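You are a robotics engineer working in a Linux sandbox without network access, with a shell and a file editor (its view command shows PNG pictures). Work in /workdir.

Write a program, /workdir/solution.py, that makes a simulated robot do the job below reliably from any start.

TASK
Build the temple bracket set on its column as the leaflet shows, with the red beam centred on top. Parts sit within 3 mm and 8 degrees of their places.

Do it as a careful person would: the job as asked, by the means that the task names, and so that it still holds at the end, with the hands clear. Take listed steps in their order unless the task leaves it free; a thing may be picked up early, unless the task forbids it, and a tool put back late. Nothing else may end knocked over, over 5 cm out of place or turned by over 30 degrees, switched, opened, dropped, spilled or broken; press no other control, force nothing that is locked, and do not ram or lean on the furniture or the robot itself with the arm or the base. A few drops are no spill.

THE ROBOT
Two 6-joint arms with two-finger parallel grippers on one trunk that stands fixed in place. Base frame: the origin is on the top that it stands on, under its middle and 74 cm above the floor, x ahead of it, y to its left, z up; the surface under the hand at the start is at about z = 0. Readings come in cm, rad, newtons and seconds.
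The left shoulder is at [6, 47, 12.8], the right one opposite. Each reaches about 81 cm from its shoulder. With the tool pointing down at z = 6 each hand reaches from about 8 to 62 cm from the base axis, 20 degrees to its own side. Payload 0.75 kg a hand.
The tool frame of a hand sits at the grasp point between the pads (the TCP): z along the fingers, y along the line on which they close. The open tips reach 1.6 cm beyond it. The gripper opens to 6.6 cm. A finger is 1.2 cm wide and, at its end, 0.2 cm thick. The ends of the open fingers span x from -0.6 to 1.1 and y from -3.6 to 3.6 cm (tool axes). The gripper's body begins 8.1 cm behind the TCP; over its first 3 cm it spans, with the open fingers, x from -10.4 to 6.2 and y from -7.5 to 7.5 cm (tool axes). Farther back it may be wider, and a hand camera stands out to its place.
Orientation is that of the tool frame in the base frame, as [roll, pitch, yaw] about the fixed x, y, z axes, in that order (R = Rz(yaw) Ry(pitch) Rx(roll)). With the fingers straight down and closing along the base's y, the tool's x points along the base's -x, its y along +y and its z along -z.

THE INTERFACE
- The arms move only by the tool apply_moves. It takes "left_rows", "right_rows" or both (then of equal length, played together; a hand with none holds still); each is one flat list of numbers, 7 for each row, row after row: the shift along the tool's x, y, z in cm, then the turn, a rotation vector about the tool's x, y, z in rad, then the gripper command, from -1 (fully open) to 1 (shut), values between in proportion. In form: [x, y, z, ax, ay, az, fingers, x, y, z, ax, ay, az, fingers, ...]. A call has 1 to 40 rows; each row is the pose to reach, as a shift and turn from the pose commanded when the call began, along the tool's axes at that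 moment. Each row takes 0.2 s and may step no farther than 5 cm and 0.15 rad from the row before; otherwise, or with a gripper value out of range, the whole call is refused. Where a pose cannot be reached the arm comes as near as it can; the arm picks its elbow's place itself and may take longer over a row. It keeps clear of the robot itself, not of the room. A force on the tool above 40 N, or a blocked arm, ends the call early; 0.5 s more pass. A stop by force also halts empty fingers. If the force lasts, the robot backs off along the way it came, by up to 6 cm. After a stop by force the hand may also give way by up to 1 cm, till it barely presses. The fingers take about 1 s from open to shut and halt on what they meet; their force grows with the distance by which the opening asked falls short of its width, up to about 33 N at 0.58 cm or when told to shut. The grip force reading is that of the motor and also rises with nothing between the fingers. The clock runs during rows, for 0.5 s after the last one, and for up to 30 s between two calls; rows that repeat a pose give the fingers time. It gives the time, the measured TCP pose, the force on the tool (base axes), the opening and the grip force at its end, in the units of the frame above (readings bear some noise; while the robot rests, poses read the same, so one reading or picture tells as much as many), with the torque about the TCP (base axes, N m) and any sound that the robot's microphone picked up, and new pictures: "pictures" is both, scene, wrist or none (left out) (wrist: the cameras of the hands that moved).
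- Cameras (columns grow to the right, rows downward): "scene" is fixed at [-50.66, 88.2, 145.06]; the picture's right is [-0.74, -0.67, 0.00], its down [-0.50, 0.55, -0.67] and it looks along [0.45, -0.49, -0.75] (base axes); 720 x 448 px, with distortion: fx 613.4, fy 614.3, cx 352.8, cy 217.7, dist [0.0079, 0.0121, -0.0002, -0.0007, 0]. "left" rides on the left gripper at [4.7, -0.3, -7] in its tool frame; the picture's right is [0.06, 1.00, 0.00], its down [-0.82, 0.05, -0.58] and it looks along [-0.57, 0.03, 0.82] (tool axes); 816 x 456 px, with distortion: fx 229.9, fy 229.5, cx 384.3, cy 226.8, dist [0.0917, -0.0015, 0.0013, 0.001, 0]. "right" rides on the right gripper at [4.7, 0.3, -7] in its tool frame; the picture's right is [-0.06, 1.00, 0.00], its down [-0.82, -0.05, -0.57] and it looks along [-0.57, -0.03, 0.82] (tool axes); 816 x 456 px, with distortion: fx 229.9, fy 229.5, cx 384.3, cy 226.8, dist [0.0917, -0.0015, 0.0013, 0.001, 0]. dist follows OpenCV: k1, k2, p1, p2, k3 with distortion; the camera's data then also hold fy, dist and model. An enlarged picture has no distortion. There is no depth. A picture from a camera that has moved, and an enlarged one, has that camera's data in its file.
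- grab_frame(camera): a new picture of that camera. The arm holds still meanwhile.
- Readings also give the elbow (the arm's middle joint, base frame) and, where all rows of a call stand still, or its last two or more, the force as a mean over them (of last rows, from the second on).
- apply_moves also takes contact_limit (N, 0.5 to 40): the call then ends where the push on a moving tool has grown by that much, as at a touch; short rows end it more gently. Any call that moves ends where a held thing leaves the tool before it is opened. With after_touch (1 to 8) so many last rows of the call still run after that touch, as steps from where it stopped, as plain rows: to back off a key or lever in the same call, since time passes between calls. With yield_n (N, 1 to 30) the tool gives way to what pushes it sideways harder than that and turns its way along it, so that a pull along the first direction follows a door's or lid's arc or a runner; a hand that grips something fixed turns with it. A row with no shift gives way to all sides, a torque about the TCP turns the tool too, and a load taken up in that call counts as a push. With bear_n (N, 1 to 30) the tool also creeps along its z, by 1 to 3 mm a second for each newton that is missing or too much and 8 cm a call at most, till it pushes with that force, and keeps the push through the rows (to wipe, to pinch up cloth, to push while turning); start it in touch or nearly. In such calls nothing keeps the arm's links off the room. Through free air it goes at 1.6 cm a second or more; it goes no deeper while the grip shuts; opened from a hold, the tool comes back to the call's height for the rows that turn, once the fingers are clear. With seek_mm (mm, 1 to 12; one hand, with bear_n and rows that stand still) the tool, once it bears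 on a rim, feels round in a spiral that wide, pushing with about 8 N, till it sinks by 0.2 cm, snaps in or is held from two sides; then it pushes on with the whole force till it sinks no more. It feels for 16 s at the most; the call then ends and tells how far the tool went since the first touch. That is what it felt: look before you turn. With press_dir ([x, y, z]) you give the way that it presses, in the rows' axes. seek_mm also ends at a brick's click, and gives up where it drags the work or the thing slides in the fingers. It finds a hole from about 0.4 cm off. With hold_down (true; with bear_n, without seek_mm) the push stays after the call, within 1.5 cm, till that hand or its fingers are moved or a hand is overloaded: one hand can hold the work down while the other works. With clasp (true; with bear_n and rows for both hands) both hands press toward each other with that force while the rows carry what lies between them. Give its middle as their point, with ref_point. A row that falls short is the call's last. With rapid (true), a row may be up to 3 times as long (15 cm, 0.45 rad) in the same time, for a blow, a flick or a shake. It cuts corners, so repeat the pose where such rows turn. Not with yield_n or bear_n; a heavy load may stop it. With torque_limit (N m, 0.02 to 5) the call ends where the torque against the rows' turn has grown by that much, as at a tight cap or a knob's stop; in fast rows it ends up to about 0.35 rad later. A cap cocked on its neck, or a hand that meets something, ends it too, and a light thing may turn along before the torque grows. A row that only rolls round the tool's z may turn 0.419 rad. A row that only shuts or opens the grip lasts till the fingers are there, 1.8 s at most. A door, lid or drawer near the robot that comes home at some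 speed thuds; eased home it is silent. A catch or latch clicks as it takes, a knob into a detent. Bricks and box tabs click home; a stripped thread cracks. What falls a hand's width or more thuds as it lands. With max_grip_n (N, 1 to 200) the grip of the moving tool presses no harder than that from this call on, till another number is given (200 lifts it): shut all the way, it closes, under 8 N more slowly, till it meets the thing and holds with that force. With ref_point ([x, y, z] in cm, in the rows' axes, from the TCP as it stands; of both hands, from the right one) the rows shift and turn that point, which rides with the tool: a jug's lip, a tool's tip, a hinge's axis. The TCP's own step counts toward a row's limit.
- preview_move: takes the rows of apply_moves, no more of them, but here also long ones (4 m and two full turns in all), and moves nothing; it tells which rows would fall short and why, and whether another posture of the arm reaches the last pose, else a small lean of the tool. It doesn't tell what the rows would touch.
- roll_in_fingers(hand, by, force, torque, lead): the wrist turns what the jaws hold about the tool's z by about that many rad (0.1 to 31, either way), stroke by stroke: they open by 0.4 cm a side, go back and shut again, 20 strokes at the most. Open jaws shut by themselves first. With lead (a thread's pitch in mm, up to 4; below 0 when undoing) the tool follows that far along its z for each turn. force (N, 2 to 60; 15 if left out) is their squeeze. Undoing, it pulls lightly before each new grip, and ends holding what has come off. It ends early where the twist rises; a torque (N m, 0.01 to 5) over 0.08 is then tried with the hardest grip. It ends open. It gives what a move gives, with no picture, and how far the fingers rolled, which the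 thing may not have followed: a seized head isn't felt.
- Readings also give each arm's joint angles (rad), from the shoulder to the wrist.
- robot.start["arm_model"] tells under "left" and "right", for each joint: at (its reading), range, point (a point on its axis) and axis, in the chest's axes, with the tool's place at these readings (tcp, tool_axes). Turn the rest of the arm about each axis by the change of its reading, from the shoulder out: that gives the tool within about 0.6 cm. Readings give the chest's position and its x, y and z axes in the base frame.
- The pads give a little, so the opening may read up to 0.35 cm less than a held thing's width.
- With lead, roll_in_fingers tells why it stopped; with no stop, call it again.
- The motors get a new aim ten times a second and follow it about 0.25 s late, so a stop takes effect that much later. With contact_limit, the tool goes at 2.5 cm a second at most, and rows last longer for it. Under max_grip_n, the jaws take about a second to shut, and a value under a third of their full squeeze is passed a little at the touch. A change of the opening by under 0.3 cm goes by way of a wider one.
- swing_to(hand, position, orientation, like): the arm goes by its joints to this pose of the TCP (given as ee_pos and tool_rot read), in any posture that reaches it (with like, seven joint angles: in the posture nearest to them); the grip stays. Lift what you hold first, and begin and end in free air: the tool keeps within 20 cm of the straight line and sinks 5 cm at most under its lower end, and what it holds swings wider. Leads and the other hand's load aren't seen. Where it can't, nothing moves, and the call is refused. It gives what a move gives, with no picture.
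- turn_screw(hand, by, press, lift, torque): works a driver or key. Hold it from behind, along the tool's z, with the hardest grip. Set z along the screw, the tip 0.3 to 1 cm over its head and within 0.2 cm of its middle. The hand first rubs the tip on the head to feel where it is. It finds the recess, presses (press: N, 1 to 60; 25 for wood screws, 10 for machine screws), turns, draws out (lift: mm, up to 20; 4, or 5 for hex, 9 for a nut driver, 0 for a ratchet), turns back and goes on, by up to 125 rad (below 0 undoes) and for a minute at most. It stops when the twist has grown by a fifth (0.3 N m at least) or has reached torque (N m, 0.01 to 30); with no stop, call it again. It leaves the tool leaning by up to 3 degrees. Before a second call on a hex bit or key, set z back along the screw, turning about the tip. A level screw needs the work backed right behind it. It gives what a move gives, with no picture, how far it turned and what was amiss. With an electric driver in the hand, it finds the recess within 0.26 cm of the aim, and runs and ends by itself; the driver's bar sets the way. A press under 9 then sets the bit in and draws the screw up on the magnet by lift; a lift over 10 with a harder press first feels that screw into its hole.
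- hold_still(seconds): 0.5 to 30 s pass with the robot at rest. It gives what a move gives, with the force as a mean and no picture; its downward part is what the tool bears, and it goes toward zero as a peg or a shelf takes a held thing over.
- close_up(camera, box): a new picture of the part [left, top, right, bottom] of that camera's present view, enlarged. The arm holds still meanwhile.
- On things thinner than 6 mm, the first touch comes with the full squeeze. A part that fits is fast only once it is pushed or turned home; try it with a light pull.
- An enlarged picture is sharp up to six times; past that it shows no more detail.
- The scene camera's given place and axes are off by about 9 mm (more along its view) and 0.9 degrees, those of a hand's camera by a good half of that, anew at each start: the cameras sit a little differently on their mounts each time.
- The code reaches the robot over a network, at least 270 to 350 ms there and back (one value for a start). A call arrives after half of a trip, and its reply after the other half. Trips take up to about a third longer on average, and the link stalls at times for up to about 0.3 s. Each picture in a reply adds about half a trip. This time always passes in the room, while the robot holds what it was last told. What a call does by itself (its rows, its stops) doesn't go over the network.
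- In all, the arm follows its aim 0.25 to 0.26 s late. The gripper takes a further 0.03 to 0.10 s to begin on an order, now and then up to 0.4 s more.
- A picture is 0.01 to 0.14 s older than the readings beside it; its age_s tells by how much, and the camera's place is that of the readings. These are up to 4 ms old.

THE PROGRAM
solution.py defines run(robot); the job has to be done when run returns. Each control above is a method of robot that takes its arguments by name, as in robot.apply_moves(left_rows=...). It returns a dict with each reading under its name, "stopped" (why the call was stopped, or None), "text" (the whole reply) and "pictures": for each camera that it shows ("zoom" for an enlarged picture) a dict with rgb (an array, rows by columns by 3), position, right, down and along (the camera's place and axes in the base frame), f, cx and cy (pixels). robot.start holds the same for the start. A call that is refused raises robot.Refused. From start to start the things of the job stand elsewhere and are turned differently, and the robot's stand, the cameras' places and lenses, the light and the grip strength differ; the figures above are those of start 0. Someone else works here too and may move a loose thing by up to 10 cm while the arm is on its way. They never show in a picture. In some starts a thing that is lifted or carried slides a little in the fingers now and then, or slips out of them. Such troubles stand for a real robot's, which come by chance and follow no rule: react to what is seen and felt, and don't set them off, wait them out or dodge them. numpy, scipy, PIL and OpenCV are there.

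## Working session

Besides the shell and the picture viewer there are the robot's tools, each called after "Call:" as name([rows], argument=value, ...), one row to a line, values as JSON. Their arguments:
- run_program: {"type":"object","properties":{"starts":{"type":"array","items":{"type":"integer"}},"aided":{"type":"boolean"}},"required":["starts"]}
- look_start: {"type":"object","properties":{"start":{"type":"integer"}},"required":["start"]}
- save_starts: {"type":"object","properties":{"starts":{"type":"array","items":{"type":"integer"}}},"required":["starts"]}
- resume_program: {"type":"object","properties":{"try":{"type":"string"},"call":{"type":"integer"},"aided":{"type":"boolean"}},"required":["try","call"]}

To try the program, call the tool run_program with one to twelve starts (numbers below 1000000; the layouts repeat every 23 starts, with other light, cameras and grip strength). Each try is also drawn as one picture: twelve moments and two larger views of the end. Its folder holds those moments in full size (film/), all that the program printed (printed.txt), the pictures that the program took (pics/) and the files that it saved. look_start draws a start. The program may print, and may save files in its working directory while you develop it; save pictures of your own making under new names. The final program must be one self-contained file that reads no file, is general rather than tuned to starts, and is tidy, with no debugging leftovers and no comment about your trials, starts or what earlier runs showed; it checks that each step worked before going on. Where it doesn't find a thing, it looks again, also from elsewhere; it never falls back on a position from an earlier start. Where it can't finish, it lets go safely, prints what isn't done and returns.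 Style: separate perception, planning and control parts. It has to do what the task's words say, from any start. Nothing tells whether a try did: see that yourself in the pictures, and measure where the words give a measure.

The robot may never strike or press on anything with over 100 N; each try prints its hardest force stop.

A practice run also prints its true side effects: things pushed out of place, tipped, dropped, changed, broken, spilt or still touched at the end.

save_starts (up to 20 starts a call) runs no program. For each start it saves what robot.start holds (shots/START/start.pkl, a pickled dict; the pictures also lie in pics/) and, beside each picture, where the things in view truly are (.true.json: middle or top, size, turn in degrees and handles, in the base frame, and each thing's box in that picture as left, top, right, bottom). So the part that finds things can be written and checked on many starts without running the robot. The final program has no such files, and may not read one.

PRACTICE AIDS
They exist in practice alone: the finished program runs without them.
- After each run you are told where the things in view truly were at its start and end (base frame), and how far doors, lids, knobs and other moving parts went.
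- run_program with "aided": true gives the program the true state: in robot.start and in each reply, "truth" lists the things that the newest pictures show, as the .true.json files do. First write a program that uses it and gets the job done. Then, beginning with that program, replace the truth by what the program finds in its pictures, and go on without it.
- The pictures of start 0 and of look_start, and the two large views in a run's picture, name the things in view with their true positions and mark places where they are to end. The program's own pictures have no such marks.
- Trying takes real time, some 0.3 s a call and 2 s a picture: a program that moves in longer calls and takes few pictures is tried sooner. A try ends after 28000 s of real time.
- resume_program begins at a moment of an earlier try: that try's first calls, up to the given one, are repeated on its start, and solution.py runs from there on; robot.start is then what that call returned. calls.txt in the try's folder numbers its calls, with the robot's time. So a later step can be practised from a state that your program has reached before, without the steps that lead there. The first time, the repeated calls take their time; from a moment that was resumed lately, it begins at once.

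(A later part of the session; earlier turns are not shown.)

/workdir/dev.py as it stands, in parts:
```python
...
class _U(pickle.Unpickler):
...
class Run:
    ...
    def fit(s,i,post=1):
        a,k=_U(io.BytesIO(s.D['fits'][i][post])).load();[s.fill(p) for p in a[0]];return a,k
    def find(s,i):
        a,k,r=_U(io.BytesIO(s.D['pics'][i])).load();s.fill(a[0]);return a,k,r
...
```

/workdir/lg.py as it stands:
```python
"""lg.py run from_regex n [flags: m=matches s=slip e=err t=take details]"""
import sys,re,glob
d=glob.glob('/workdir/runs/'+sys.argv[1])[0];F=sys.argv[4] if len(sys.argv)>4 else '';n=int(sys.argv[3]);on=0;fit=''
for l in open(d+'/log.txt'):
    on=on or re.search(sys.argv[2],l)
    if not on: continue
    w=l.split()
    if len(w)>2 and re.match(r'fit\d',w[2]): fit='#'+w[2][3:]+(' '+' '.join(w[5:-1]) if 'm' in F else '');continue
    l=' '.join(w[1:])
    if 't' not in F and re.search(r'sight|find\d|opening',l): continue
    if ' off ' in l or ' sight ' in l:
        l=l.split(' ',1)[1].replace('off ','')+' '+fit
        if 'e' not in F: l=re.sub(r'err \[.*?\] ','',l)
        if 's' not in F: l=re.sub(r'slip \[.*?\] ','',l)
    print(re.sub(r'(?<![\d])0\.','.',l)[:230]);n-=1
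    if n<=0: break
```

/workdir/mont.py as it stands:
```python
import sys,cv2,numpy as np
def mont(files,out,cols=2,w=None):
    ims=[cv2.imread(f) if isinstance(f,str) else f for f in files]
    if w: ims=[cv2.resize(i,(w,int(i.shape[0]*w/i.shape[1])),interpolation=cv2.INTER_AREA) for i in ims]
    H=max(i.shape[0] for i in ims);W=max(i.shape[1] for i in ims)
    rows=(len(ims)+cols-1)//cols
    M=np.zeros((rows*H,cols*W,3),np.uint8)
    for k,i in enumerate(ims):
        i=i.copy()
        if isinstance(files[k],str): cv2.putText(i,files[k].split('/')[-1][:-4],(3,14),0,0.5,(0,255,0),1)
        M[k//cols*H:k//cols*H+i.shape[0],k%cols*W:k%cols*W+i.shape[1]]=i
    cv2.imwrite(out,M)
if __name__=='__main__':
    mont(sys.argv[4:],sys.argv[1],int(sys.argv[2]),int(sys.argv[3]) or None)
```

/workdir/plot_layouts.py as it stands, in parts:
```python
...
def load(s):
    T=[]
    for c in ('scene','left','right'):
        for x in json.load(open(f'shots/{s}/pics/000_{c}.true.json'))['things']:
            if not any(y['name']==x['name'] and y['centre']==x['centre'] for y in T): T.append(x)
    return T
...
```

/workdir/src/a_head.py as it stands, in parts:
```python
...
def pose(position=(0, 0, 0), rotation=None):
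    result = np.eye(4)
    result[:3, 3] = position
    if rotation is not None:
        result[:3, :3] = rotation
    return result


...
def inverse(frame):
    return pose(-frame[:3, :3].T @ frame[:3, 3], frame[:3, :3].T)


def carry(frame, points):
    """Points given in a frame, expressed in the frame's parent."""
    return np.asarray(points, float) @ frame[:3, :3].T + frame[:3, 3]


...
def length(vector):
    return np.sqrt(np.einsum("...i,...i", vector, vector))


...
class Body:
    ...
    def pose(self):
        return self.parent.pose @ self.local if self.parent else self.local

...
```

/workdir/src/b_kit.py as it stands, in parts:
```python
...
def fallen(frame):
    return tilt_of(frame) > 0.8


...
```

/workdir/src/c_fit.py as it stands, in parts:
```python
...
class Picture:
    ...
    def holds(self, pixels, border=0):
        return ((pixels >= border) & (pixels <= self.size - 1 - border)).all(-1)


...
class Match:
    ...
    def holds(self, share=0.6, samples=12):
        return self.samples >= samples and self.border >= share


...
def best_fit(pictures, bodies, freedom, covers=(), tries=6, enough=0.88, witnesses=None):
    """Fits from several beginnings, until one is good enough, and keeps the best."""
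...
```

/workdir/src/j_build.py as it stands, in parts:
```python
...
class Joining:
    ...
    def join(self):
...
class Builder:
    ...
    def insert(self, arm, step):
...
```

```bash
cd /workdir; export OMP_NUM_THREADS=1 OPENBLAS_NUM_THREADS=1; cat src/d_find.py; python3 lg.py 026_start27 'c5[0-9] ' 22 tm
```

```text
# ======================================================================
# Perception: finding parts on the table
# ======================================================================

CELL = 0.25
LOOKALIKES = {WOOD: (WOOD, GOLD, PRINT), REDDISH: (REDDISH, RED, PRINT), RED: (RED, REDDISH, PRINT),
              BLACK: (BLACK, STONE, UNSURE, PRINT)}


def colour_maps(picture):
    """For each pixel, how much it looks like wood, reddish wood, red lacquer and something grey."""
    tint = tint_of(cv2.GaussianBlur(picture.rgb, (0, 0), 1))
    sparse = tint[::4, ::4].reshape(-1, 2)
    grey = sparse[(np.abs(sparse) < (0.25, 0.35)).all(1) & (picture.rgb[::4, ::4, 1].ravel() > 35)]
    if len(grey):
        tint = tint - np.median(grey, axis=0)
    strength, hue = length(tint), np.degrees(np.arctan2(tint[..., 1], tint[..., 0]))
    return {
        WOOD: ramp(strength, 0.11, 0.21) * ramp(hue, 38, 48) * ramp(hue, 110, 95),
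        GOLD: ramp(strength, 0.15, 0.3) * ramp(hue, 38, 48) * ramp(hue, 110, 95),
        REDDISH: ramp(strength, 0.1, 0.24) * ramp(hue - 45 * np.minimum(strength, 0.7), -27, -17) * ramp(hue, 48, 38),
        RED: ramp(strength, 0.25, 0.45) * ramp(hue, -20, -10) * ramp(hue, 26, 16),
        ANYTHING: ramp(strength, 0.35, 0.2)}


class TopView:
    """A picture laid flat on a level plane, with the evidence for each material in each cell."""

    def __init__(self, picture, low, high, height=1.2, covers=()):
        self.low, self.height = np.asarray(low, float), height
        self.eye = picture.camera.pose[:3, 3]
        xs, ys = (np.arange(start, end, CELL) for start, end in zip(low, high))
        self.points = np.stack(np.broadcast_arrays(xs[None], ys[:, None], height), -1)
        pixels = picture.project(self.points)
        depth, _, cover = cast(covers, self.eye, self.points.reshape(-1, 3) - self.eye)
        blur = max(0.3 * CELL * picture.focal / length(self.points.mean((0, 1)) - self.eye), 0.3)

        def flat(image):
            return read_pixels(cv2.GaussianBlur(image.astype(np.float32), (0, 0), blur), pixels)

        def clear_of(cells):
            cells = cv2.dilate(cells.reshape(pixels.shape[:2]).astype(np.uint8), np.ones((3, 3)))
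            return picture.holds(pixels, 1) & (cells == 0)

        self.seen = clear_of(depth < 1)
        self.evidence = {material: flat(image) for material, image in colour_maps(picture).items()}
        grey = self.evidence[ANYTHING]
        light = np.log(picture.rgb.mean(-1) + 10)
        self.light = flat(light)
        disc = cv2.getStructuringElement(cv2.MORPH_ELLIPSE, (25, 25))
        plain = cv2.morphologyEx(self.light, cv2.MORPH_OPEN, np.ones((7, 7)))
        dark = grey * ramp(cv2.morphologyEx(plain, cv2.MORPH_CLOSE, disc) - self.light, 0.08, 0.4)
        self.evidence[BLACK] = cv2.morphologyEx(dark, cv2.MORPH_CLOSE, np.ones((7, 7)))  # bridges glare
        grain = flat(np.abs(cv2.GaussianBlur(light, (0, 0), 0.6) - cv2.GaussianBlur(light, (0, 0), 2)))
        self.grain = cv2.medianBlur(grain, 5) * grey
        for material, alikes in LOOKALIKES.items():
            shown = np.maximum(self.evidence[material], 0.25 * ~self.seen)
            self.evidence[material] = np.where(clear_of(np.isin(cover, alikes)), shown, 0.25).astype(np.float32)

    def template(self, shape, frame, material, place):
        """The cells that a material of the shape covers when it stands at the place."""
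        half = int((length(shape.high[:2]) + shape.high[2] + 2) / CELL)
        image = np.zeros((2 * half + 1, 2 * half + 1), np.uint8)
        for solid in shape.solids:
            rays = carry(frame, solid.corners) + [*place, 0] - self.eye
            flat = self.eye[:2] + rays[:, :2] * (self.height - self.eye[2]) / np.minimum(rays[:, 2:], -1)
            corners = cv2.convexHull((((flat - place) / CELL + half) * 16).astype(np.int32))
            cv2.fillConvexPoly(image, corners, int(solid.material == material), shift=4)
        return image

    def score(self, part):
        """How well a part explains the evidence."""
        ray = part.middle - self.eye
        place = (self.eye + ray * (self.height - self.eye[2]) / ray[2])[:2]
        row, column = np.clip((place - self.low)[::-1] / CELL, 0, np.array(self.seen.shape) - 1).astype(int)
        place = self.points[row, column] * (1, 1, 0)
        window = slice(row, row + 1), slice(column, column + 1)
        return self.scores(part.kind, shifted(part.pose, -place), place[:2], window).item()

    def scores(self, kind, frame, place, window):
        """How well the kind, turned as the frame is, explains the evidence around each cell of the window."""
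        inside = self.template(kind.shape, frame, kind.material, place)
        ring = cv2.dilate(inside, np.ones((7, 7))) - inside
        kernel = (inside / (inside.sum() + 1) - 0.8 * ring / (ring.sum() + 1)).astype(np.float32)
        size = len(kernel)
        evidence = np.pad(self.evidence[kind.material], size // 2)
        rows, columns = window
        return cv2.matchTemplate(evidence[rows.start:rows.stop + size - 1, columns.start:columns.stop + size - 1],
                                 kernel, cv2.TM_CCORR)

    def guesses(self, kind, limit):
        """Scores and poses, best first, at which a part of this kind may lie."""
        best, yaws = np.zeros(self.seen.shape, np.float32), np.zeros(self.seen.shape)
        solid = cv2.blur(self.evidence[kind.material], (5, 5)) > 0.45
        tile = int(max(0.4 * length(self.points.mean((0, 1)) - self.eye), 8) / CELL)
        count = 1 if kind is COLUMN else int(kind.period * max(length(kind.shape.high[:2]), 3.9))
        for top, left in itertools.product(*(range(0, size, tile) for size in best.shape)):
            window = slice(top, min(top + tile, best.shape[0])), slice(left, min(left + tile, best.shape[1]))
            if not solid[window].any() and kind is not COLUMN:
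                continue
            place = self.points[window].mean((0, 1))[:2]
            for yaw in np.arange(count) * kind.period / count:
                scores = self.scores(kind, upright(0, 0, 0, yaw), place, window)
                yaws[window][scores > best[window]] = yaw
                best[window] = np.maximum(best[window], scores)
        peaks = np.argwhere((best == cv2.dilate(best, np.ones((11, 11)))) & (best > 0.25))
        peaks = sorted(map(tuple, peaks), key=lambda cell: -best[cell])[:limit]
        return [(best[cell], upright(*self.points[cell][:2], 0, yaws[cell])) for cell in peaks]


def foot_yaw(picture, column, covers):
    """The direction of the long side of the column's speckled foot, and how clearly it shows."""
    centre = column.pose[:2, 3]
    view = TopView(picture, centre - 12, centre + 12, FOOT[2] - 0.4, covers)
    usable = view.seen & (cv2.erode(view.evidence[ANYTHING], np.ones((5, 5))) > 0.5)
    offsets, grain = view.points[usable][:, :2] - centre, view.grain[usable]
    yaws, scores = np.radians(np.arange(0, 180, 2)), []
    for yaw in yaws:
        beyond = (np.abs(offsets @ rot_z(yaw)[:2, :2]) - FOOT[:2]).max(1)
        inside, around = grain[beyond < 0], grain[(beyond > 0) & (beyond < 3)]
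        inside, around = inside.sum() / (len(inside) + 50), around.sum() / (len(around) + 1)
        scores.append((inside - around) / (inside + around + 1e-6))
    return yaws[np.argmax(scores)], max(scores)


def trim_share(picture, part, maps, covers):
    """The share of a part's pegs, tenon or caps in view that show in their colour."""
    trims = [solid for solid in part.shape.solids if solid.material not in (part.kind.material, STONE)]
    if not trims:
        return 1.0
    eye = picture.camera.pose[:3, 3]
    spots = carry(part.pose, [solid.centre + (0.8 if solid.material == GOLD else 0.1) * UP for solid in trims])
    pixels = picture.project(spots)
    shown = picture.holds(pixels, 2) & (cast([part, *covers], eye, spots - eye)[2] == trims[0].material)
    if not shown.any():
        return 0.7
    image = cv2.dilate(maps[WOOD].astype(np.float32), np.ones((3, 3)))
    return ramp(read_pixels(image, pixels[shown][None]), 0.1, 0.6).mean()


SLIDE = np.array([0.4, 0.4, 0, 0, 0, 0.1])


def trim_shift(picture, part, maps, covers):
    """How far a long part must slide lengthwise for its pegs or caps to show."""
    shifts = np.arange(-4, 4.1, 0.25)
    shares = [trim_share(picture, Part(part.kind, part.pose @ pose((shift, 0, 0))), maps, covers) for shift in shifts]
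    return shifts[np.argmax(uniform_filter1d(shares, 3) + shares - 0.03 * np.abs(shifts))]


def core_points(part):
    half = part.shape.high[0] - 1
    return carry(part.pose, [(x, 0, 1.28) for x in np.linspace(-half, half, int(2 * half) + 2)])


def share_in_view(picture, part, covers):
    eye, points = picture.camera.pose[:3, 3], core_points(part)
    return np.mean(picture.holds(picture.project(points)) & (cast(covers, eye, points - eye)[0] > 1))


def appraise(picture, part, match, maps, covers):
    """A fitted part's merit beside other poses of its kind, and how sure it is."""
    details = ramp(match.folds, -0.1, 0.45) if part.kind.material == WOOD else trim_share(picture, part, maps, covers)
    shown = ramp(match.samples, 5, 20) * ramp(share_in_view(picture, part, covers), -1.5, 1)
    return match.border + (match.folds if part.kind.material == WOOD else 0.3 * details), shown * details * match.border


def examine(picture, kind, frame, rest, doubt, maps, covers):
    """Refines a guess. Gives its merit, how sure it is and the part; doubt is the camera's likely error."""
    stand = Body(None, frame)
    part = Part(kind, rest, stand)
    freedom = {stand: SLIDE + doubt}
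    weight = 1.0
    if kind is COLUMN:
        fit([picture], [part], {stand: 2 * SLIDE + doubt}, covers, 3)
        yaw, clearness = foot_yaw(picture, part, covers)
        stand.local = upright(*stand.local[:2, 3], 0, yaw)
        weight = ramp(clearness, 0, 0.15)
    match = fit([picture], [part], freedom, covers, 3)[part]
    if kind is not COLUMN and match.border > 0.3 and trim_share(picture, part, maps, covers) < 0.8:
        stand.local = stand.local @ pose((trim_shift(picture, part, maps, covers), 0, 0))
        match = fit([picture], [part], freedom, covers, 3)[part]
    merit, sureness = appraise(picture, part, match, maps, covers)
    eye = picture.camera.pose[:3, 3]
    ray = carry(stand.pose, 1.5 * UP) - eye
    stand.local = upright(*(eye + ray * (1.5 - eye[2]) / ray[2])[:2], 0, yaw_of(stand.pose))
    part.attach(None)
    return merit, weight * sureness, part


def identify(picture, kind, frame, *setting):
    """The part that best explains a guess, standing or fallen over, and how sure it is."""
    def best(turns, falls):
        return max((examine(picture, kind, frame @ upright(0, 0, 0, turn), resting(kind.shape, rot(fall)), *setting)
                    for turn in turns for fall in falls), key=lambda option: option[0])

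    merit, sureness, part = best((0, np.pi / 2) if kind is SMALL_BLOCK else (0,), [(0, 0, 0)])
    if kind.falls and merit > 0.35 and sureness < 0.95:
        other = best(np.arange(0, 6, np.pi / 4 if kind.material == WOOD else np.pi), kind.falls)
        if other[0] > merit + 0.05:
            merit, sureness, part = other
    return part, sureness


def overlap(first, second):
    return second.shape.distance(carry(inverse(second.pose), core_points(first)), 1).min() < 0.4


def find_parts(picture, kinds, low, high, doubt=0.0, covers=(), hints=()):
    """Parts of the given kinds that may lie in a stretch of the table, each with how sure it is.
    Glare can hide a part's colour, so the poses of the hints are examined in any case."""
    view = TopView(picture, low, high, covers=covers)
    setting = doubt, colour_maps(picture), covers
    found = {}
    for hint, aside in itertools.product(hints, (0, -1, 1, -2, 2)):
        frame = upright(*hint.middle[:2], 0, yaw_of(hint.pose))
        _, sureness, part = examine(picture, hint.kind, frame @ pose((0, aside, 0)), inverse(frame) @ hint.pose, *setting)
        found[part] = sureness
    for kind in kinds:
        for score, frame in view.guesses(kind, 12 if kind is SMALL_BLOCK else 4):
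            if not any(sureness > 0.9 and overlap(Part(kind, frame), other) for other, sureness in found.items()):
                part, sureness = identify(picture, kind, frame, *setting)
                found[part] = max(sureness * ramp(score, 0, 0.35), 0.5 * score)
    return found


def tumbled(kind, frame, view, count):
    """Random poses near a guess in which a part may have come to lie against or on top of others."""
    if kind.material == WOOD:
        rotations = Rotation.from_quat(RANDOM.normal(size=(count, 4)))
    else:
        angles = np.c_[RANDOM.normal(0, (0.06, 0.2), (count, 2)), RANDOM.uniform(-np.pi, np.pi, count)]
        rotations = Rotation.from_euler("ZYX", angles + (yaw_of(frame), 0, 0))
    rays = carry(frame, RANDOM.normal((0, 0, view.height), (0.2 * kind.shape.high[0], 0.5, 0), (count, 3))) - view.eye
    heights = view.height + RANDOM.uniform(-1.5, 2.5, (count, 1))
    middles = view.eye + rays * (heights - view.eye[2]) / rays[:, 2:]
    return [pose(middle, rotation) @ pose(-(kind.shape.low + kind.shape.high) / 2)
            for middle, rotation in zip(middles, rotations.as_matrix())]


def find_askew(picture, kind, centre, covers):
    """Parts of a kind, turned any way, that may lie around a point, each with how sure it is."""
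    view = TopView(picture, centre[:2] - 14, centre[:2] + 14, centre[2], covers)
    maps, found = colour_maps(picture), {}

    def refine(part, scatter):
        sigma = np.r_[0.1 * kind.shape.high[0] + 0.2, 0.4, 0.4, 0.2, [0.4 / max(kind.shape.high[0], 2)] * 2]
        part = Part(kind, part.local)
        match = fit([picture], [part], {part: sigma}, covers, scatter=scatter)[part]
        merit, sureness = appraise(picture, part, match, maps, covers)
        return merit * ramp(match.samples, 0, 20) + view.score(part), sureness, part

    for _, frame in view.guesses(kind, 2):
        parts = sorted((Part(kind, local) for local in tumbled(kind, frame, view, 6000)), key=view.score)
        options = [refine(part, 0) for part in parts[-200:]]
        for count, tries in ((30, 2), (10, 4), (4, 6)):
            options = sorted(options, key=lambda option: option[0])[-count:]
            options += [refine(part, attempt > 0) for _, _, part in options for attempt in range(tries)]
        _, sureness, part = max(options, key=lambda option: option[0])
        found[part] = sureness
    return found


def distinct(found, least):
    """The surest of the found parts that do not overlap each other."""
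    kept = []
    for part in sorted(found, key=found.get, reverse=True):
        if found[part] > least and not any(overlap(part, other) for other in kept):
            kept.append(part)
    return kept


sight True tool [-.08 -.04 -.07|-.4 -.0 .1] #12 lb 190:.88
c57 opening 5.62
c57 SETDOWN right
c65 find15 p 25 lb .98 (7.2 -15.7 45 t85)
c65 TAKE left lb [ 6.7 -16.3 2.8] tilt 85 cost 7.9 lean 30 roll 0 at [. . 1.6] spot None
c68 find16 p 26
c68 SETBACK the large block is not where it was
c70 find17 p 27 sb .94 (28.0 -35.6 140 t0); sb .94 (20.2 -37.9 140 t0); sb .86 (26.8 -43.7 145 t0); rb .78 (40.1 -50.9 104 t0); sb .78 (40.5 -34.1 144 t0)
c71 find18 p 28 sb .94 (28.0 -35.6 139 t0); sb .94 (20.2 -37.9 140 t0); sb .92 (38.8 -27.6 148 t0); sb .86 (46.2 -27.3 -7 t0); sb .82 (26.8 -43.7 146 t0); rb .81 (40.1 -50.9 104 t0); sb .79 (40.4 -34.0 144 t0); lba .72 (25.6 -6.8 
c72 find19 p 29 lba .88 (25.6 -7.0 86 t0); sba .86 (27.8 20.2 146 t0); lra .85 (47.5 4.7 97 t0); sra .83 (63.1 9.6 133 t0); sb .76 (27.9 -35.4 138 t0); sb .75 (46.2 -27.3 172 t0); sb .73 (41.5 -34.4 140 t64); sb .65 (38.8 -27.2 13
c73 find20 p 30 lba .91 (25.6 -7.0 86 t0); sba .90 (27.8 20.2 146 t0); lra .86 (47.5 4.7 96 t0); sra .83 (63.1 9.6 133 t0)
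c73 LOOK [ 7.9 -15.2 3.8] ['lb']
c75 find21 p 31 lb .91 (7.3 -16.2 135 t90)
c75 TAKE left lb [ 6.7 -16.9 2.8] tilt 90 cost 9.4 lean 35 roll 0 at [. . 1.6] spot None
c78 find22 p 32
c78 SETBACK the large block is not where it was
c80 find23 p 33 sb .98 (28.0 -35.6 140 t0); sb .96 (20.2 -37.9 140 t0); sb .90 (40.5 -34.1 145 t0); sb .82 (26.8 -43.7 146 t0); rb .79 (40.1 -50.9 104 t0)
c81 find24 p 34 sb .95 (38.8 -27.6 148 t0); sb .93 (20.2 -37.9 140 t0); sb .91 (28.0 -35.6 140 t0); sb .86 (46.2 -27.3 -7 t0); sb .84 (26.8 -43.7 146 t0); rb .81 (40.1 -50.9 104 t0); sb .77 (40.4 -33.9 143 t0); lba .76 (25.6 -7.1 
c82 find25 p 35 lba .88 (25.6 -7.0 86 t0); sba .87 (27.8 20.2 146 t0); sra .86 (63.1 9.6 133 t0); lra .84 (47.5 4.7 97 t0); sb .79 (28.1 -35.6 139 t0); sb .75 (46.2 -27.3 171 t0); sb .74 (40.6 -33.7 131 t0); sb .73 (38.8 -27.3 133
c83 find26 p 36 sba .92 (27.8 20.3 146 t0); lba .91 (25.6 -7.0 86 t0); lra .90 (47.5 4.7 97 t0); sra .83 (63.1 9.6 133 t0)
c83 LOOK [ 7.9 -15.2 3.8] ['lb']
c85 find27 p 37 lb .89 (7.4 -16.2 135 t90)
```

```bash
cd /workdir; sed -n '1,17p;40,300p' src/c_fit.py
```

```text
# ======================================================================
# Perception: fitting shapes to the edges in a picture
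# ======================================================================

# Each material's log(red / green) and log(green / blue), less those of grey things.
TINT = np.array([(0, 0), (0.13, 0.3), (0.45, 0.2), (0.85, 0.12), (-0.02, -0.05), (0.2, 0.7)] + 3 * [(0, 0)])
BLOOM = 0.3  # pixels by which a material may seem to spread over its neighbours

# A fit's rounds: first and last window (in likely errors), least window (in pixels),
# thinning of the samples, and the weight of one sample.
ROUNDS = [(1, 0.1, 1.5, 2, 0.15), (0.2, 0.02, 1, 1.5, 0.3), (0.04, 0.005, 0.7, 1, 0.5)]


def tint_of(rgb):
    return -np.diff(np.log(np.maximum(rgb, 0) + 10), axis=-1)


def read_pixels(image, pixels):
    return cv2.remap(image, pixels.astype(np.float32), None, cv2.INTER_LINEAR,
                     borderMode=cv2.BORDER_REPLICATE)


def cast(bodies, eye, rays):
    """Depth, normal and material of what each ray meets first."""
    depth = np.full(len(rays), 1e4)
    normal = np.zeros_like(rays)
    material = np.full(len(rays), ANYTHING)
    unit = rays / length(rays)[:, None]
    for body in bodies:
        frame = body.pose
        origin = carry(inverse(frame), eye)
        for solid in body.shape.solids:
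            toward = frame[:3, :3] @ (solid.centre - origin)
            close = np.flatnonzero(toward @ toward - (unit @ toward) ** 2 < solid.radius ** 2)
            if not close.size:
                continue
            normals = solid.planes[:, :3] @ frame[:3, :3].T
            slope = rays[close] @ normals.T + 1e-12
            crossing = -(solid.planes[:, :3] @ origin + solid.planes[:, 3]) / slope
            entries = np.where(slope < 0, crossing, -np.inf)
            entry = entries.max(1)
            hit = (entry > 0) & (entry < np.where(slope > 0, crossing, np.inf).min(1)) & (entry < depth[close])
            depth[close[hit]] = entry[hit]
            normal[close[hit]] = normals[entries[hit].argmax(1)]
            material[close[hit]] = solid.material
    return depth, normal, material


def edge_points(body, picture, spacing):
    """Points along a body's contours and sharp front edges, and the edges' directions."""
    frame = body.pose
    start, end, first, second = body.shape.edges.transpose(1, 0, 2)
    eye = carry(inverse(frame), picture.camera.pose[:3, 3])
    facing = ((eye - start) * first).sum(1) > 0, ((eye - start) * second).sum(1) > 0
    drawn = (facing[0] != facing[1]) | (facing[0] & ((first * second).sum(1) < 0.6))
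    angle = np.arctan2(length(np.cross(start - eye, end - eye)), ((start - eye) * (end - eye)).sum(1))
    counts = np.diff(np.cumsum(drawn * angle * picture.focal / spacing).astype(int), prepend=0)
    edge = np.repeat(np.arange(len(counts)), counts)
    share = (np.arange(len(edge)) - (np.cumsum(counts) - counts)[edge] + 0.5) / counts[edge]
    run = (end - start)[edge]
    return carry(frame, start[edge] + share[:, None] * run), run @ frame[:3, :3].T


class Outline:
    """Samples of the edges that the bodies should show in a picture."""

    def __init__(self, picture, bodies, spacing, covers=()):
        self.picture, self.bodies = picture, bodies
        found = [edge_points(body, picture, spacing) for body in bodies]
        owner = np.repeat(np.arange(len(bodies)), [len(points) for points, _ in found])
        points, runs = map(np.concatenate, zip(*found))
        inside = picture.holds(picture.project(points), 5)
        owner, points, runs = owner[inside], points[inside], runs[inside]
        pixels = picture.project(points)
        along = picture.project(points + 1e-3 * runs) - pixels
        across = along @ [[0, 1], [-1, 0]] / (length(along)[:, None] + 1e-12)

        eye = picture.camera.pose[:3, 3]
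        rays = picture.rays(np.concatenate([pixels - 2 * across, pixels + 2 * across, pixels]))
        depth, normal, material = cast([*bodies, *covers], eye, rays)
        step = np.abs(((eye + rays * depth[:, None] - np.tile(points, (3, 1))) * normal).sum(1))
        depth, material, step = (values.reshape(3, -1) for values in (depth, material, step))
        normal = normal.reshape(3, -1, 3)
        visible = depth[2] > (points - eye) @ picture.camera.pose[:3, 2] - 0.03
        sides = material[:2]
        fold = ((normal[0] * normal[1]).sum(1) < 0.8) | (step[:2].max(0) > 0.2)
        real = (sides[0] != sides[1]) | (fold & np.isin(sides[0], (WOOD, REDDISH, RED)))
        keep = visible & real & (sides != UNSURE).all(0)
        self.owner, self.points = owner[keep], points[keep]
        self.pixels, self.across = pixels[keep], across[keep]
        self.sides = sides[:, keep]
        self.contrast = self.sides[0] != self.sides[1]

    def slopes(self, nodes):
        """How far each sample shifts across its edge as each node moves along and about its own axes."""
        camera = self.picture.camera
        local = carry(inverse(camera.pose), self.points)
        pull = np.c_[self.across, -(self.across * local[:, :2]).sum(1) / local[:, 2]]
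        pull = pull @ camera.pose[:3, :3].T * self.picture.focal / local[:, 2:]
        columns = [np.zeros((len(pull), 0))]
        for node in nodes:
            frame = node.pose
            sign = np.array([body.rides_on(node) for body in self.bodies], int) - camera.rides_on(node)
            twist = np.cross(self.points - frame[:3, 3], pull)
            columns.append(np.c_[pull @ frame[:3, :3], twist @ frame[:3, :3]] * sign[self.owner, None])
        return np.hstack(columns)

    def bloom_slopes(self):
        each = np.eye(len(TINT))
        return each[self.sides[0]] - each[self.sides[1]]

    def rarity(self):
        """Weights by which the few samples on a long part's ends count as much as the many along it."""
        peers = (self.owner[:, None] == self.owner) & self.contrast
        return 1 / (((self.across @ self.across.T) ** 4 * peers).sum(1) + 12)

    def candidates(self, reach):
        """Offsets of the picture's edges near each sample, and how well each suits the materials."""
        if not len(self.pixels):
            return np.zeros((0, 6)), np.zeros((0, 6))
        steps = np.arange(-reach - 3, reach + 4)
        line = self.pixels[:, None] + steps[:, None] * self.across[:, None]
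        along = (self.across @ [[0, 1], [-1, 0]])[:, None]
        profile = np.mean([read_pixels(self.picture.rgb, line + k * along) for k in range(-2, 3)], axis=0)
        rough = self.contrast & np.isin(self.sides, (STONE, ANYTHING)).all(0)
        if rough.any():  # stone differs from the table by its speckles alone
            strips = [read_pixels(self.picture.rgb, line[rough] + k * along[rough]) for k in range(-12, 13, 2)]
            profile[rough] = 130 * np.tanh(np.std(strips, axis=0) / (0.15 * np.mean(strips, axis=0) + 2))
        change = length(gaussian_filter1d(profile, 0.9, axis=1, order=1))
        before, here, after = change[:, 2:-4], change[:, 3:-3], change[:, 4:-2]
        peak = (here > before) & (here >= after) & (here > 0.5 * np.maximum(change[:, 1:-5], change[:, 5:-1]))
        offset = steps[3:-3] + np.clip(0.5 * (before - after) / np.minimum(before - 2 * here + after, -1e-6), -1, 1)

        smooth = gaussian_filter1d(profile, 0.8, axis=1)
        tint, light = tint_of(smooth), smooth.mean(-1) + 10
        faint = 1.5 + 0.025 * light[:, 3:-3]
        weight = peak * here ** 2 / (here ** 2 + faint ** 2) * self.picture.holds(line[:, 3:-3], 2)
        weight = weight * self.suitability(tint[:, 6:] - tint[:, :-6], np.log(light[:, 6:] / light[:, :-6]), rough)
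        best = np.argsort(-weight, axis=1)[:, :6]
        return np.take_along_axis(offset, best, 1), np.take_along_axis(weight, best, 1)

    def suitability(self, tint_step, light_step, rough):
        wanted = (TINT[self.sides[1]] - TINT[self.sides[0]])[:, None]
        size = length(wanted) + 1e-6
        share = (tint_step * wanted).sum(-1) / size
        tinted = ramp(share / size, 0.1, 0.4) * ramp(share / (length(tint_step) + 1e-6), 0.6, 0.85)
        darker = self.sides == np.where(rough, ANYTHING, BLACK)
        brightening = light_step * np.where(darker[0], 1, -1)[:, None]
        dark = np.where(rough[:, None], ramp(brightening, 0.2, 0.7), 0.3 + 0.7 * ramp(brightening, 0.05, 0.35))
        alike = 0.7 * ramp(length(tint_step), 0.45, 0.25)
        return np.where(size > 0.2, tinted, np.where(self.contrast[:, None], dark, alike))


@dataclass
class Match:
    """How well a body's outline lies on edges of the pictures."""
    samples: int  # on borders between materials
    border: float  # share of those that lie on a suitable edge
    folds: float  # strength of the edges under the samples within one material

    def holds(self, share=0.6, samples=12):
        return self.samples >= samples and self.border >= share


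def agree(slopes, offsets, weights, stiffness, start, widths, trust):
    """The step that brings samples onto edges, looked for in ever narrower windows."""
    step = np.zeros(len(start))
    for width in widths:
        miss = offsets - (slopes @ step)[:, None]
        odds = weights * np.exp(-0.5 * (miss / width[:, None]) ** 2)
        odds *= (trust / width ** 2 / (odds.sum(1) + 0.15))[:, None]
        normal = slopes.T @ (slopes * odds.sum(1)[:, None]) + np.diag(stiffness)
        step = np.linalg.solve(normal, slopes.T @ (odds * offsets).sum(1) - stiffness * start)
    return step


def fit(pictures, bodies, freedom, covers=(), spacing=5.0, scatter=0.0):
    """Moves nodes so that the bodies lie on the pictures' edges, and gives each body's Match.

    freedom maps each node that may move to its likely error along and about its own axes.
    With scatter, the search begins that many likely errors off, at random.
    """
    nodes = list(freedom)
    expected = [node.local if node.expected is None else node.expected for node in nodes]
    for node in nodes:
        node.local = node.local @ moved(np.eye(4), scatter * RANDOM.normal(size=6) * freedom[node])
    blooms = len(pictures) * len(TINT)
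    sigma = np.concatenate([*freedom.values(), np.full(blooms, BLOOM)]) + 1e-5
    for wide, narrow, floor, thinning, trust in ROUNDS:
        outlines = [Outline(picture, bodies, spacing * thinning, covers) for picture in pictures]
        slopes = np.c_[np.concatenate([outline.slopes(nodes) for outline in outlines]),
                       block_diag(*(outline.bloom_slopes() for outline in outlines))]
        spread = np.minimum(length(slopes * sigma), 40)
        reach = int(min(2.5 * wide * spread.max(initial=0) + 5, 70))
        offsets, weights = map(np.concatenate, zip(*(outline.candidates(reach) for outline in outlines)))
        contrast = np.concatenate([outline.contrast for outline in outlines])
        usable = weights * (contrast | (spread * wide < 4))[:, None]
        start = np.concatenate([*(offset_from(node.local, old) for node, old in zip(nodes, expected)),
                                np.zeros(blooms)])
        widths = np.hypot(floor, np.geomspace(wide, narrow, 10)[:, None] * spread)
        step = agree(slopes, offsets, usable, sigma ** -2, start, widths, trust)
        for node, own in zip(nodes, step[:-blooms].reshape(-1, 6)):
            node.local = node.local @ moved(np.eye(4), own)

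    strength = (weights * (np.abs(offsets - (slopes @ step)[:, None]) < 1.5)).max(1)
    owner = np.concatenate([outline.owner for outline in outlines])
    rarity = np.concatenate([outline.rarity() for outline in outlines])
    matches = {}
    for index, body in enumerate(bodies):
        border, folds = (owner == index) & contrast, strength[(owner == index) & ~contrast]
        matches[body] = Match(border.sum(), rarity[border] @ (strength[border] > 0.15) / (rarity[border].sum() + 1e-9),
                              folds.sum() / (len(folds) + 2))
    return matches


def overall(matches):
    """The Match of several bodies together."""
    counts = np.array([match.samples for match in matches])
    shares = counts / max(counts.sum(), 1)
    return Match(counts.sum(), shares @ [match.border for match in matches],
                 shares @ [match.folds for match in matches])


def best_fit(pictures, bodies, freedom, covers=(), tries=6, enough=0.88, witnesses=None):
    """Fits from several beginnings, until one is good enough, and keeps the best."""
    beginning = {node: node.local for node in freedom}
    results = []
    for attempt in range(tries):
        restore(beginning)
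        matches = fit(pictures, bodies, freedom, covers, scatter=1.2 * (attempt > 0))
        total = overall([matches[body] for body in witnesses or bodies])
        merit = total.border * total.samples / (total.samples + 5)
        results.append((merit + 0.2 * total.folds, matches, {node: node.local for node in freedom}))
        if merit >= enough:
            break
    _, matches, poses = max(results, key=lambda result: result[0])
    restore(poses)
    return matches


def settle(pictures, bodies, freedom, wide, covers):
    """A fit that searches farther where it must. wide maps nodes to their greater
    likely errors and to the bodies that show whether the node has been found."""
    matches = best_fit(pictures, bodies, freedom, covers, 3, 0.8)
    for node, (sigma, witnesses) in wide.items():
        near = overall([matches[body] for body in witnesses])
        if near.border < 0.8:
            before, expected = {node: node.local for node in freedom}, node.expected
            best_fit(pictures, bodies, {node: sigma}, covers, 10, witnesses=witnesses)
            node.expected = None if expected is None else node.local
            farther = best_fit(pictures, bodies, freedom, covers, 1)
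            far = overall([farther[body] for body in witnesses])
            if far.border * min(far.samples / max(near.samples, 1), 1) > near.border + 0.05:
                matches = farther
            else:
                restore(before)
                node.expected = expected
    return matches


def movement(before, after, bodies, covers):
    """By about how many pixels the bodies' edges have moved between two pictures from one place."""
    outline = Outline(before, bodies, 4, covers)
    pixels = outline.pixels[outline.candidates(3)[1].max(1) > 0.3]
    first, second = (cv2.GaussianBlur(picture.rgb, None, 2) for picture in (before, after))
    change, slope = (cv2.blur(length(values) ** 2, (5, 5))
                     for values in (second - first, np.dstack(np.gradient(first, axis=(0, 1)))))
    return np.median(read_pixels(np.sqrt(change / (slope + 1)), pixels[None])) if len(pixels) > 20 else 0.0


def restore(poses):
    for node, local in poses.items():
        node.local = local
```

```bash
cd /workdir; export OMP_NUM_THREADS=1 OPENBLAS_NUM_THREADS=1; cat show.py; python3 lg.py 026_start27 'c26[0-9] ' 10 tm | cut -c1-150; python3 lg.py 026_start35 'c60[5-9] ' 9 tm | cut -c1-150;  python3 lg.py 026_start43 'c48[2-9] ' 9 tm | cut -c1-150; python3 show.py 026_start27 3 420 p25 p26 p31
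```

```text
"""show.py run [cols width] items: N = fit after, -N = fit before, fN = find, pN = picture"""
from dev import *
R=Run(sys.argv[1]);ims=[]
for x in sys.argv[4:]:
    n=len(ims)
    if x[0]=='f': a,k,r=R.find(int(x[1:]));ims.append(draw(a[0],distinct(dict(r),.55)))
    elif x[0]=='p': ims.append(cv2.imread(R.files[int(x[1:])]))
    else:
        a,k=R.fit(abs(int(x)),x[0]!='-');ims+=[draw(p,a[1],a[3] if len(a)>3 else (),spacing=6) for p in a[0]]
    for im in ims[n:]: cv2.putText(im,x,(4,22),0,.8,(0,255,255),2)
mont(ims,'v/a.png',int(sys.argv[2]),int(sys.argv[3]) or None)
[.03 -.02 .65|.4 .2 -.0] #79 107 c 218:.92 lb 193:.92 sra 247:.78
[-.03 .02 .13|.5 -.3 .2] #84 109 c 196:.93 lb 212:.93 sra 238:.83
[-.03 .02 .01|1.0 .3 .7] #87 111 c 242:.95 lb 190:.96 sra 213:.95
c268 INSPECT 2 True [-.00 .02 .00|.0 -.0 .6]
c268 TAKE left sba [27.9 20.3 -. ] tilt 0 cost 3.3 lean 0 roll 0 at [-2.1 . 2.2] spot [18. .]
c271 find62 p 112 sba .93 (28.2 20.2 148 t0)
sight False tool [-.05 .01 -2.95|.1 -.1 -.0] #90 sba 149:.04
c273 SETBACK the short black arm does not show under the hand
c273 TAKE left sba [27.9 20.3 . ] tilt 0 cost 3.3 lean 0 roll 0 at [-2.1 . 2.2] spot [13. 2.5]
c275 find63 p 114
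[-.01 .05 .00|1.0 -.5 .4] #386 220 c 77:.51 lb 50:.97 sra 44:.97 sba 43:.86 sb 77:.91 sb 32:.94 sb 31:.87 sb 90:.98
c608 INSPECT 7 True [.04 -.04 .02|.0 -.0 .5]
c608 TAKE left lra [40.5 14.2 -. ] tilt 0 cost .8 lean 20 roll 0 at [2.3 . 1.6] spot None
c611 find62 p 221 lra .87 (40.7 14.2 4 t0)
sight False tool [1.04 -.14 -2.98|.2 -.5 .2] #389 lra 142:.00
c613 SETBACK the long reddish arm does not show under the hand
c613 TAKE left lra [40.5 14.2 -. ] tilt 0 cost .8 lean 20 roll 0 at [-2.3 . 1.6] spot None
c615 find63 p 223 lra .75 (44.6 23.5 7 t0)
c615 SETBACK the long reddish arm is not where it was
[.01 -.04 .02|.3 .2 .1] #267 189 c 223:.85 lb 80:.83 sra 19:.85 sba 35:.88 sb 74:.85 sb 44:.94 sb 90:1.00 sb 86:.94 lra 330:.91 lba 256:.94
c485 INSPECT 9 True [.02 .03 -.00|.0 .0 .1]
c485 TAKE right sb [ 26.8 -37.3 . ] tilt 0 cost 10.0 lean -10 roll 0 at [. . 1.6] spot None
c487 find18 p 190 sb 1.00 (27.0 -37.2 96 t0); sb .99 (33.3 -35.3 17 t0)
sight False tool [-.62 -.05 -3.05|.1 -.1 .1] #270 sb 95:.00
c489 SETBACK the small block does not show under the hand
c489 TAKE right sb [ 26.9 -37.3 . ] tilt 0 cost 10.0 lean -10 roll 0 at [. . 1.6] spot None
c491 find19 p 192 sb .97 (33.2 -35.5 17 t0); sb .97 (23.0 -29.5 108 t0)
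c491 SETBACK the small block is not where it was
```

View /workdir/v/a.png

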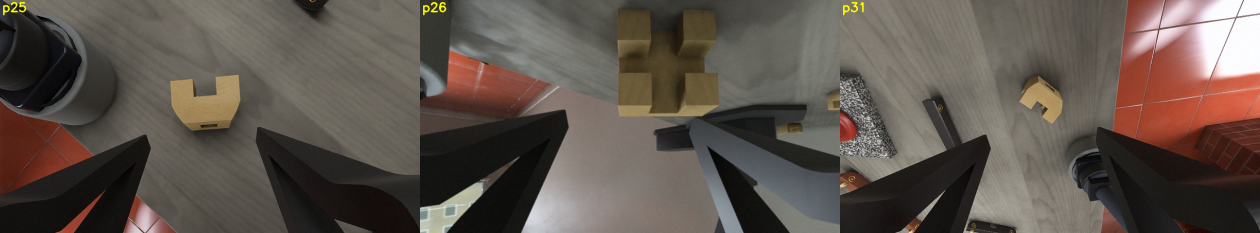

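```bash
cd /workdir; export OMP_NUM_THREADS=1 OPENBLAS_NUM_THREADS=1; cat > /tmp/a.py <<'E'
import sys;sys.path.insert(0,'/workdir')
from dev import *
ims=[]
for d in sorted(glob.glob('runs/02[56]*')):
  R=Run(os.path.basename(d))
  for i in range(len(R.D['pics'])):
    try: a,k,r=_U(io.BytesIO(R.D['pics'][i])).load() if 0 else R.find(i)
    except Exception as e: continue
    if len(a)<7 or not a[6] or not fallen(a[6][0].pose): continue
    pic,part=a[0],a[6][0];tool=pic.camera.parent;t0=tool.local;ray=part.middle-pic.camera.pose[:3,3]
    o=[]
    for rep in range(4):
      for w,n in((1,8),(2,24)):
        tool.local=t0;sig=np.repeat([.6,.03],3)
        best_fit([pic],[part],{tool:sig*w},a[5],n)
        m=fit([pic],[part],{tool:sig/2},a[5])[part]
        if m.holds(): break
      o.append('%d %.2f %s'%(w,m.border,(carry(t0@inverse(tool.local),part.middle)-part.middle).round(1)))
    print(d[5:],i,part.kind.name[:7],'el %.0f'%np.degrees(np.arcsin(-ray[2]/length(ray))),'%.2f'%max([s for p,s in r.items() if p.kind is part.kind]+[0]),' | '.join(o))
E
python3 /tmp/a.py
```

```text
025_start24 40 small b el 30 0.94 2 0.42 [-0.5 -0.9 -0.9] | 2 0.45 [-0.4 -0.9 -0.8] | 2 0.47 [-0.6 -0.8 -1. ] | 2 0.51 [-0.6 -0.8 -1. ]
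025_start25 19 red bea el 68 0.67 1 0.73 [ 1.5 -0.2 -1.7] | 1 0.73 [ 1.5 -0.2 -1.7] | 1 0.73 [ 1.5 -0.2 -1.7] | 1 0.73 [ 1.5 -0.2 -1.7]
025_start29 46 red bea el 66 0.65 1 0.73 [ 0.3  1.2 -3.5] | 1 0.73 [ 0.3  1.2 -3.5] | 1 0.73 [ 0.3  1.2 -3.5] | 1 0.73 [ 0.3  1.2 -3.5]
025_start31 38 small b el 60 0.50 2 0.00 [-0.   0.1 -0.3] | 2 0.13 [-3.7  0.8  0.5] | 2 0.15 [-3.7  0.8  0.5] | 2 0.16 [-3.7  0.7  0.6]
025_start31 57 small b el 68 0.48 2 0.26 [-1.7 -1.4 -1.1] | 2 0.27 [-1.8 -1.5 -0.4] | 2 0.26 [-1.7 -1.4 -1. ] | 2 0.27 [-1.8 -1.5 -0.4]
025_start31 76 small b el 70 0.47 2 0.34 [-1.9 -1.3 -0.3] | 2 0.35 [-1.9 -1.3 -0.3] | 2 0.34 [-1.9 -1.3 -0.3] | 2 0.34 [-1.9 -1.4 -0.3]
025_start37 20 short b el 83 0.81 1 0.96 [-0.3  0.2  0.1] | 1 0.94 [-0.3  0.2  0.1] | 1 0.96 [-0.3  0.2  0.1] | 1 0.95 [-0.3  0.2  0.1]
026_start27 14 large b el 27 0.98 1 0.96 [-0.7  0.3 -0.5] | 1 0.96 [-0.7  0.3 -0.5] | 1 0.96 [-0.7  0.3 -0.5] | 1 0.96 [-0.7  0.3 -0.5]
026_start27 15 large b el 74 0.98 1 0.97 [0.4 0.5 0.4] | 1 0.97 [0.4 0.5 0.4] | 1 0.97 [0.4 0.5 0.4] | 1 0.97 [0.4 0.5 0.4]
026_start27 16 large b el 31 0.25 2 0.97 [ 2.7 -0.4  2.1] | 2 0.97 [ 2.7 -0.4  2.1] | 2 0.97 [ 2.7 -0.4  2.1] | 2 0.97 [ 2.7 -0.4  2.1]
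026_start27 22 large b el 31 0.26 2 0.98 [2.7 0.2 2.1] | 2 0.98 [2.7 0.2 2.1] | 2 0.98 [2.7 0.2 2.1] | 2 0.98 [2.7 0.2 2.1]
026_start27 28 large b el 26 0.28 2 0.98 [ 3.1 -0.1  2.4] | 2 0.98 [ 3.1 -0.1  2.4] | 2 0.98 [ 3.1 -0.1  2.4] | 2 0.98 [ 3.1 -0.1  2.4]
026_start27 34 large b el 31 0.25 2 0.98 [2.7 0.1 2. ] | 2 0.98 [2.7 0.1 2. ] | 2 0.98 [2.7 0.1 2. ] | 2 0.98 [2.7 0.1 2. ]
026_start27 40 large b el 27 0.28 2 0.97 [ 2.9 -0.1  2.3] | 2 0.97 [ 2.9 -0.1  2.3] | 2 0.97 [ 2.9 -0.1  2.3] | 2 0.97 [ 2.9 -0.1  2.3]
026_start27 46 large b el 31 0.25 2 0.99 [2.6 0.  2.1] | 2 0.99 [2.6 0.  2.1] | 2 0.99 [2.6 0.  2.1] | 2 0.99 [2.6 0.  2.1]
026_start27 52 large b el 32 0.99 1 0.99 [-0.4  0.5 -0.7] | 1 0.99 [-0.4  0.5 -0.7] | 1 0.99 [-0.4  0.5 -0.7] | 1 0.99 [-0.4  0.5 -0.7]
026_start27 75 short b el 76 0.99 1 0.99 [ 0.2 -0.   0.1] | 1 0.99 [ 0.2 -0.   0.1] | 1 0.99 [ 0.2 -0.   0.1] | 1 0.99 [ 0.2 -0.   0.1]
026_start27 83 small b el 71 0.98 1 0.89 [0.3 0.2 0.3] | 1 0.89 [0.3 0.2 0.3] | 1 0.89 [0.3 0.1 0.3] | 1 0.89 [0.3 0.2 0.3]
026_start27 111 small b el 56 0.82 1 0.86 [0.2 0.1 0.3] | 1 0.86 [0.2 0.1 0.3] | 1 0.86 [0.2 0.1 0.3] | 1 0.86 [0.2 0.1 0.3]
026_start35 20 large b el 70 0.98 2 0.57 [-0.4  0.3 -1.9] | 2 0.57 [-0.4  0.3 -1.9] | 2 0.57 [-0.4  0.3 -1.9] | 2 0.57 [-0.4  0.3 -1.9]
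026_start35 31 short b el 67 0.97 1 0.95 [0.1 0.  0.3] | 1 0.95 [0.1 0.  0.3] | 1 0.95 [0.1 0.  0.3] | 1 0.95 [0.1 0.  0.3]
026_start35 52 small b el 44 0.89 1 0.92 [-0.3 -0.6  0. ] | 1 0.92 [-0.3 -0.6  0. ] | 1 0.96 [-0.3 -0.6  0. ] | 1 0.97 [-0.3 -0.6  0. ]
026_start39 15 short r el 64 0.92 1 0.90 [0.3 0.1 0.2] | 1 0.89 [0.3 0.1 0.2] | 1 0.91 [0.3 0.1 0.2] | 1 0.90 [0.3 0.1 0.2]
026_start39 23 short b el 67 0.86 1 0.88 [0.  0.  0.2] | 1 0.83 [ 0.1 -0.1  0.1] | 1 0.91 [0.  0.  0.1] | 1 0.86 [0.  0.  0.2]
026_start41 13 large b el 31 0.82 1 0.82 [ 0.3  0.1 -0.1] | 1 0.83 [ 0.3  0.1 -0.1] | 1 0.82 [ 0.3  0.1 -0.1] | 1 0.82 [ 0.3  0.1 -0.1]
026_start41 14 large b el 71 0.98 1 0.99 [-0.1 -0.5  0.4] | 1 0.99 [-0.1 -0.5  0.4] | 1 0.99 [-0.1 -0.5  0.4] | 1 0.99 [-0.1 -0.5  0.4]
026_start41 15 large b el 30 0.97 1 0.97 [ 0.5 -0.  -0.2] | 1 0.97 [ 0.5 -0.  -0.2] | 1 0.97 [ 0.5 -0.  -0.2] | 1 0.97 [ 0.5 -0.  -0.2]
026_start41 23 short r el 67 0.97 1 0.95 [-0.1  1.  -0.1] | 1 0.95 [-0.1  1.  -0.1] | 1 0.95 [-0.1  1.  -0.1] | 1 0.95 [-0.1  1.  -0.1]
026_start41 42 small b el 72 0.97 1 0.95 [ 0.   0.2 -0.1] | 1 0.95 [ 0.   0.2 -0.1] | 1 0.95 [ 0.   0.2 -0.1] | 1 0.95 [ 0.   0.2 -0.1]
026_start41 52 small b el 38 1.00 1 1.00 [ 0.3  0.3 -0.1] | 1 1.00 [ 0.3  0.3 -0.1] | 1 1.00 [ 0.3  0.3 -0.1] | 1 1.00 [ 0.3  0.3 -0.1]
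026_start41 69 red bea el 85 0.62 1 0.99 [ 0.4 -0.3  0. ] | 1 0.99 [ 0.4 -0.3  0. ] | 1 0.99 [ 0.4 -0.3  0. ] | 1 0.99 [ 0.4 -0.3  0. ]
026_start43 27 small b el 35 0.98 1 0.95 [ 0.1 -0.3 -0. ] | 1 0.95 [ 0.1 -0.3 -0. ] | 1 0.95 [ 0.1 -0.3 -0. ] | 1 0.95 [ 0.1 -0.3 -0. ]
026_start43 30 red bea el 67 0.45 1 0.63 [-0.1 -0.6 -3.6] | 1 0.69 [ 0.2 -2.5 -2.3] | 1 0.63 [-0.  -1.4 -3.3] | 1 0.62 [-0.1 -0.6 -3.6]
```

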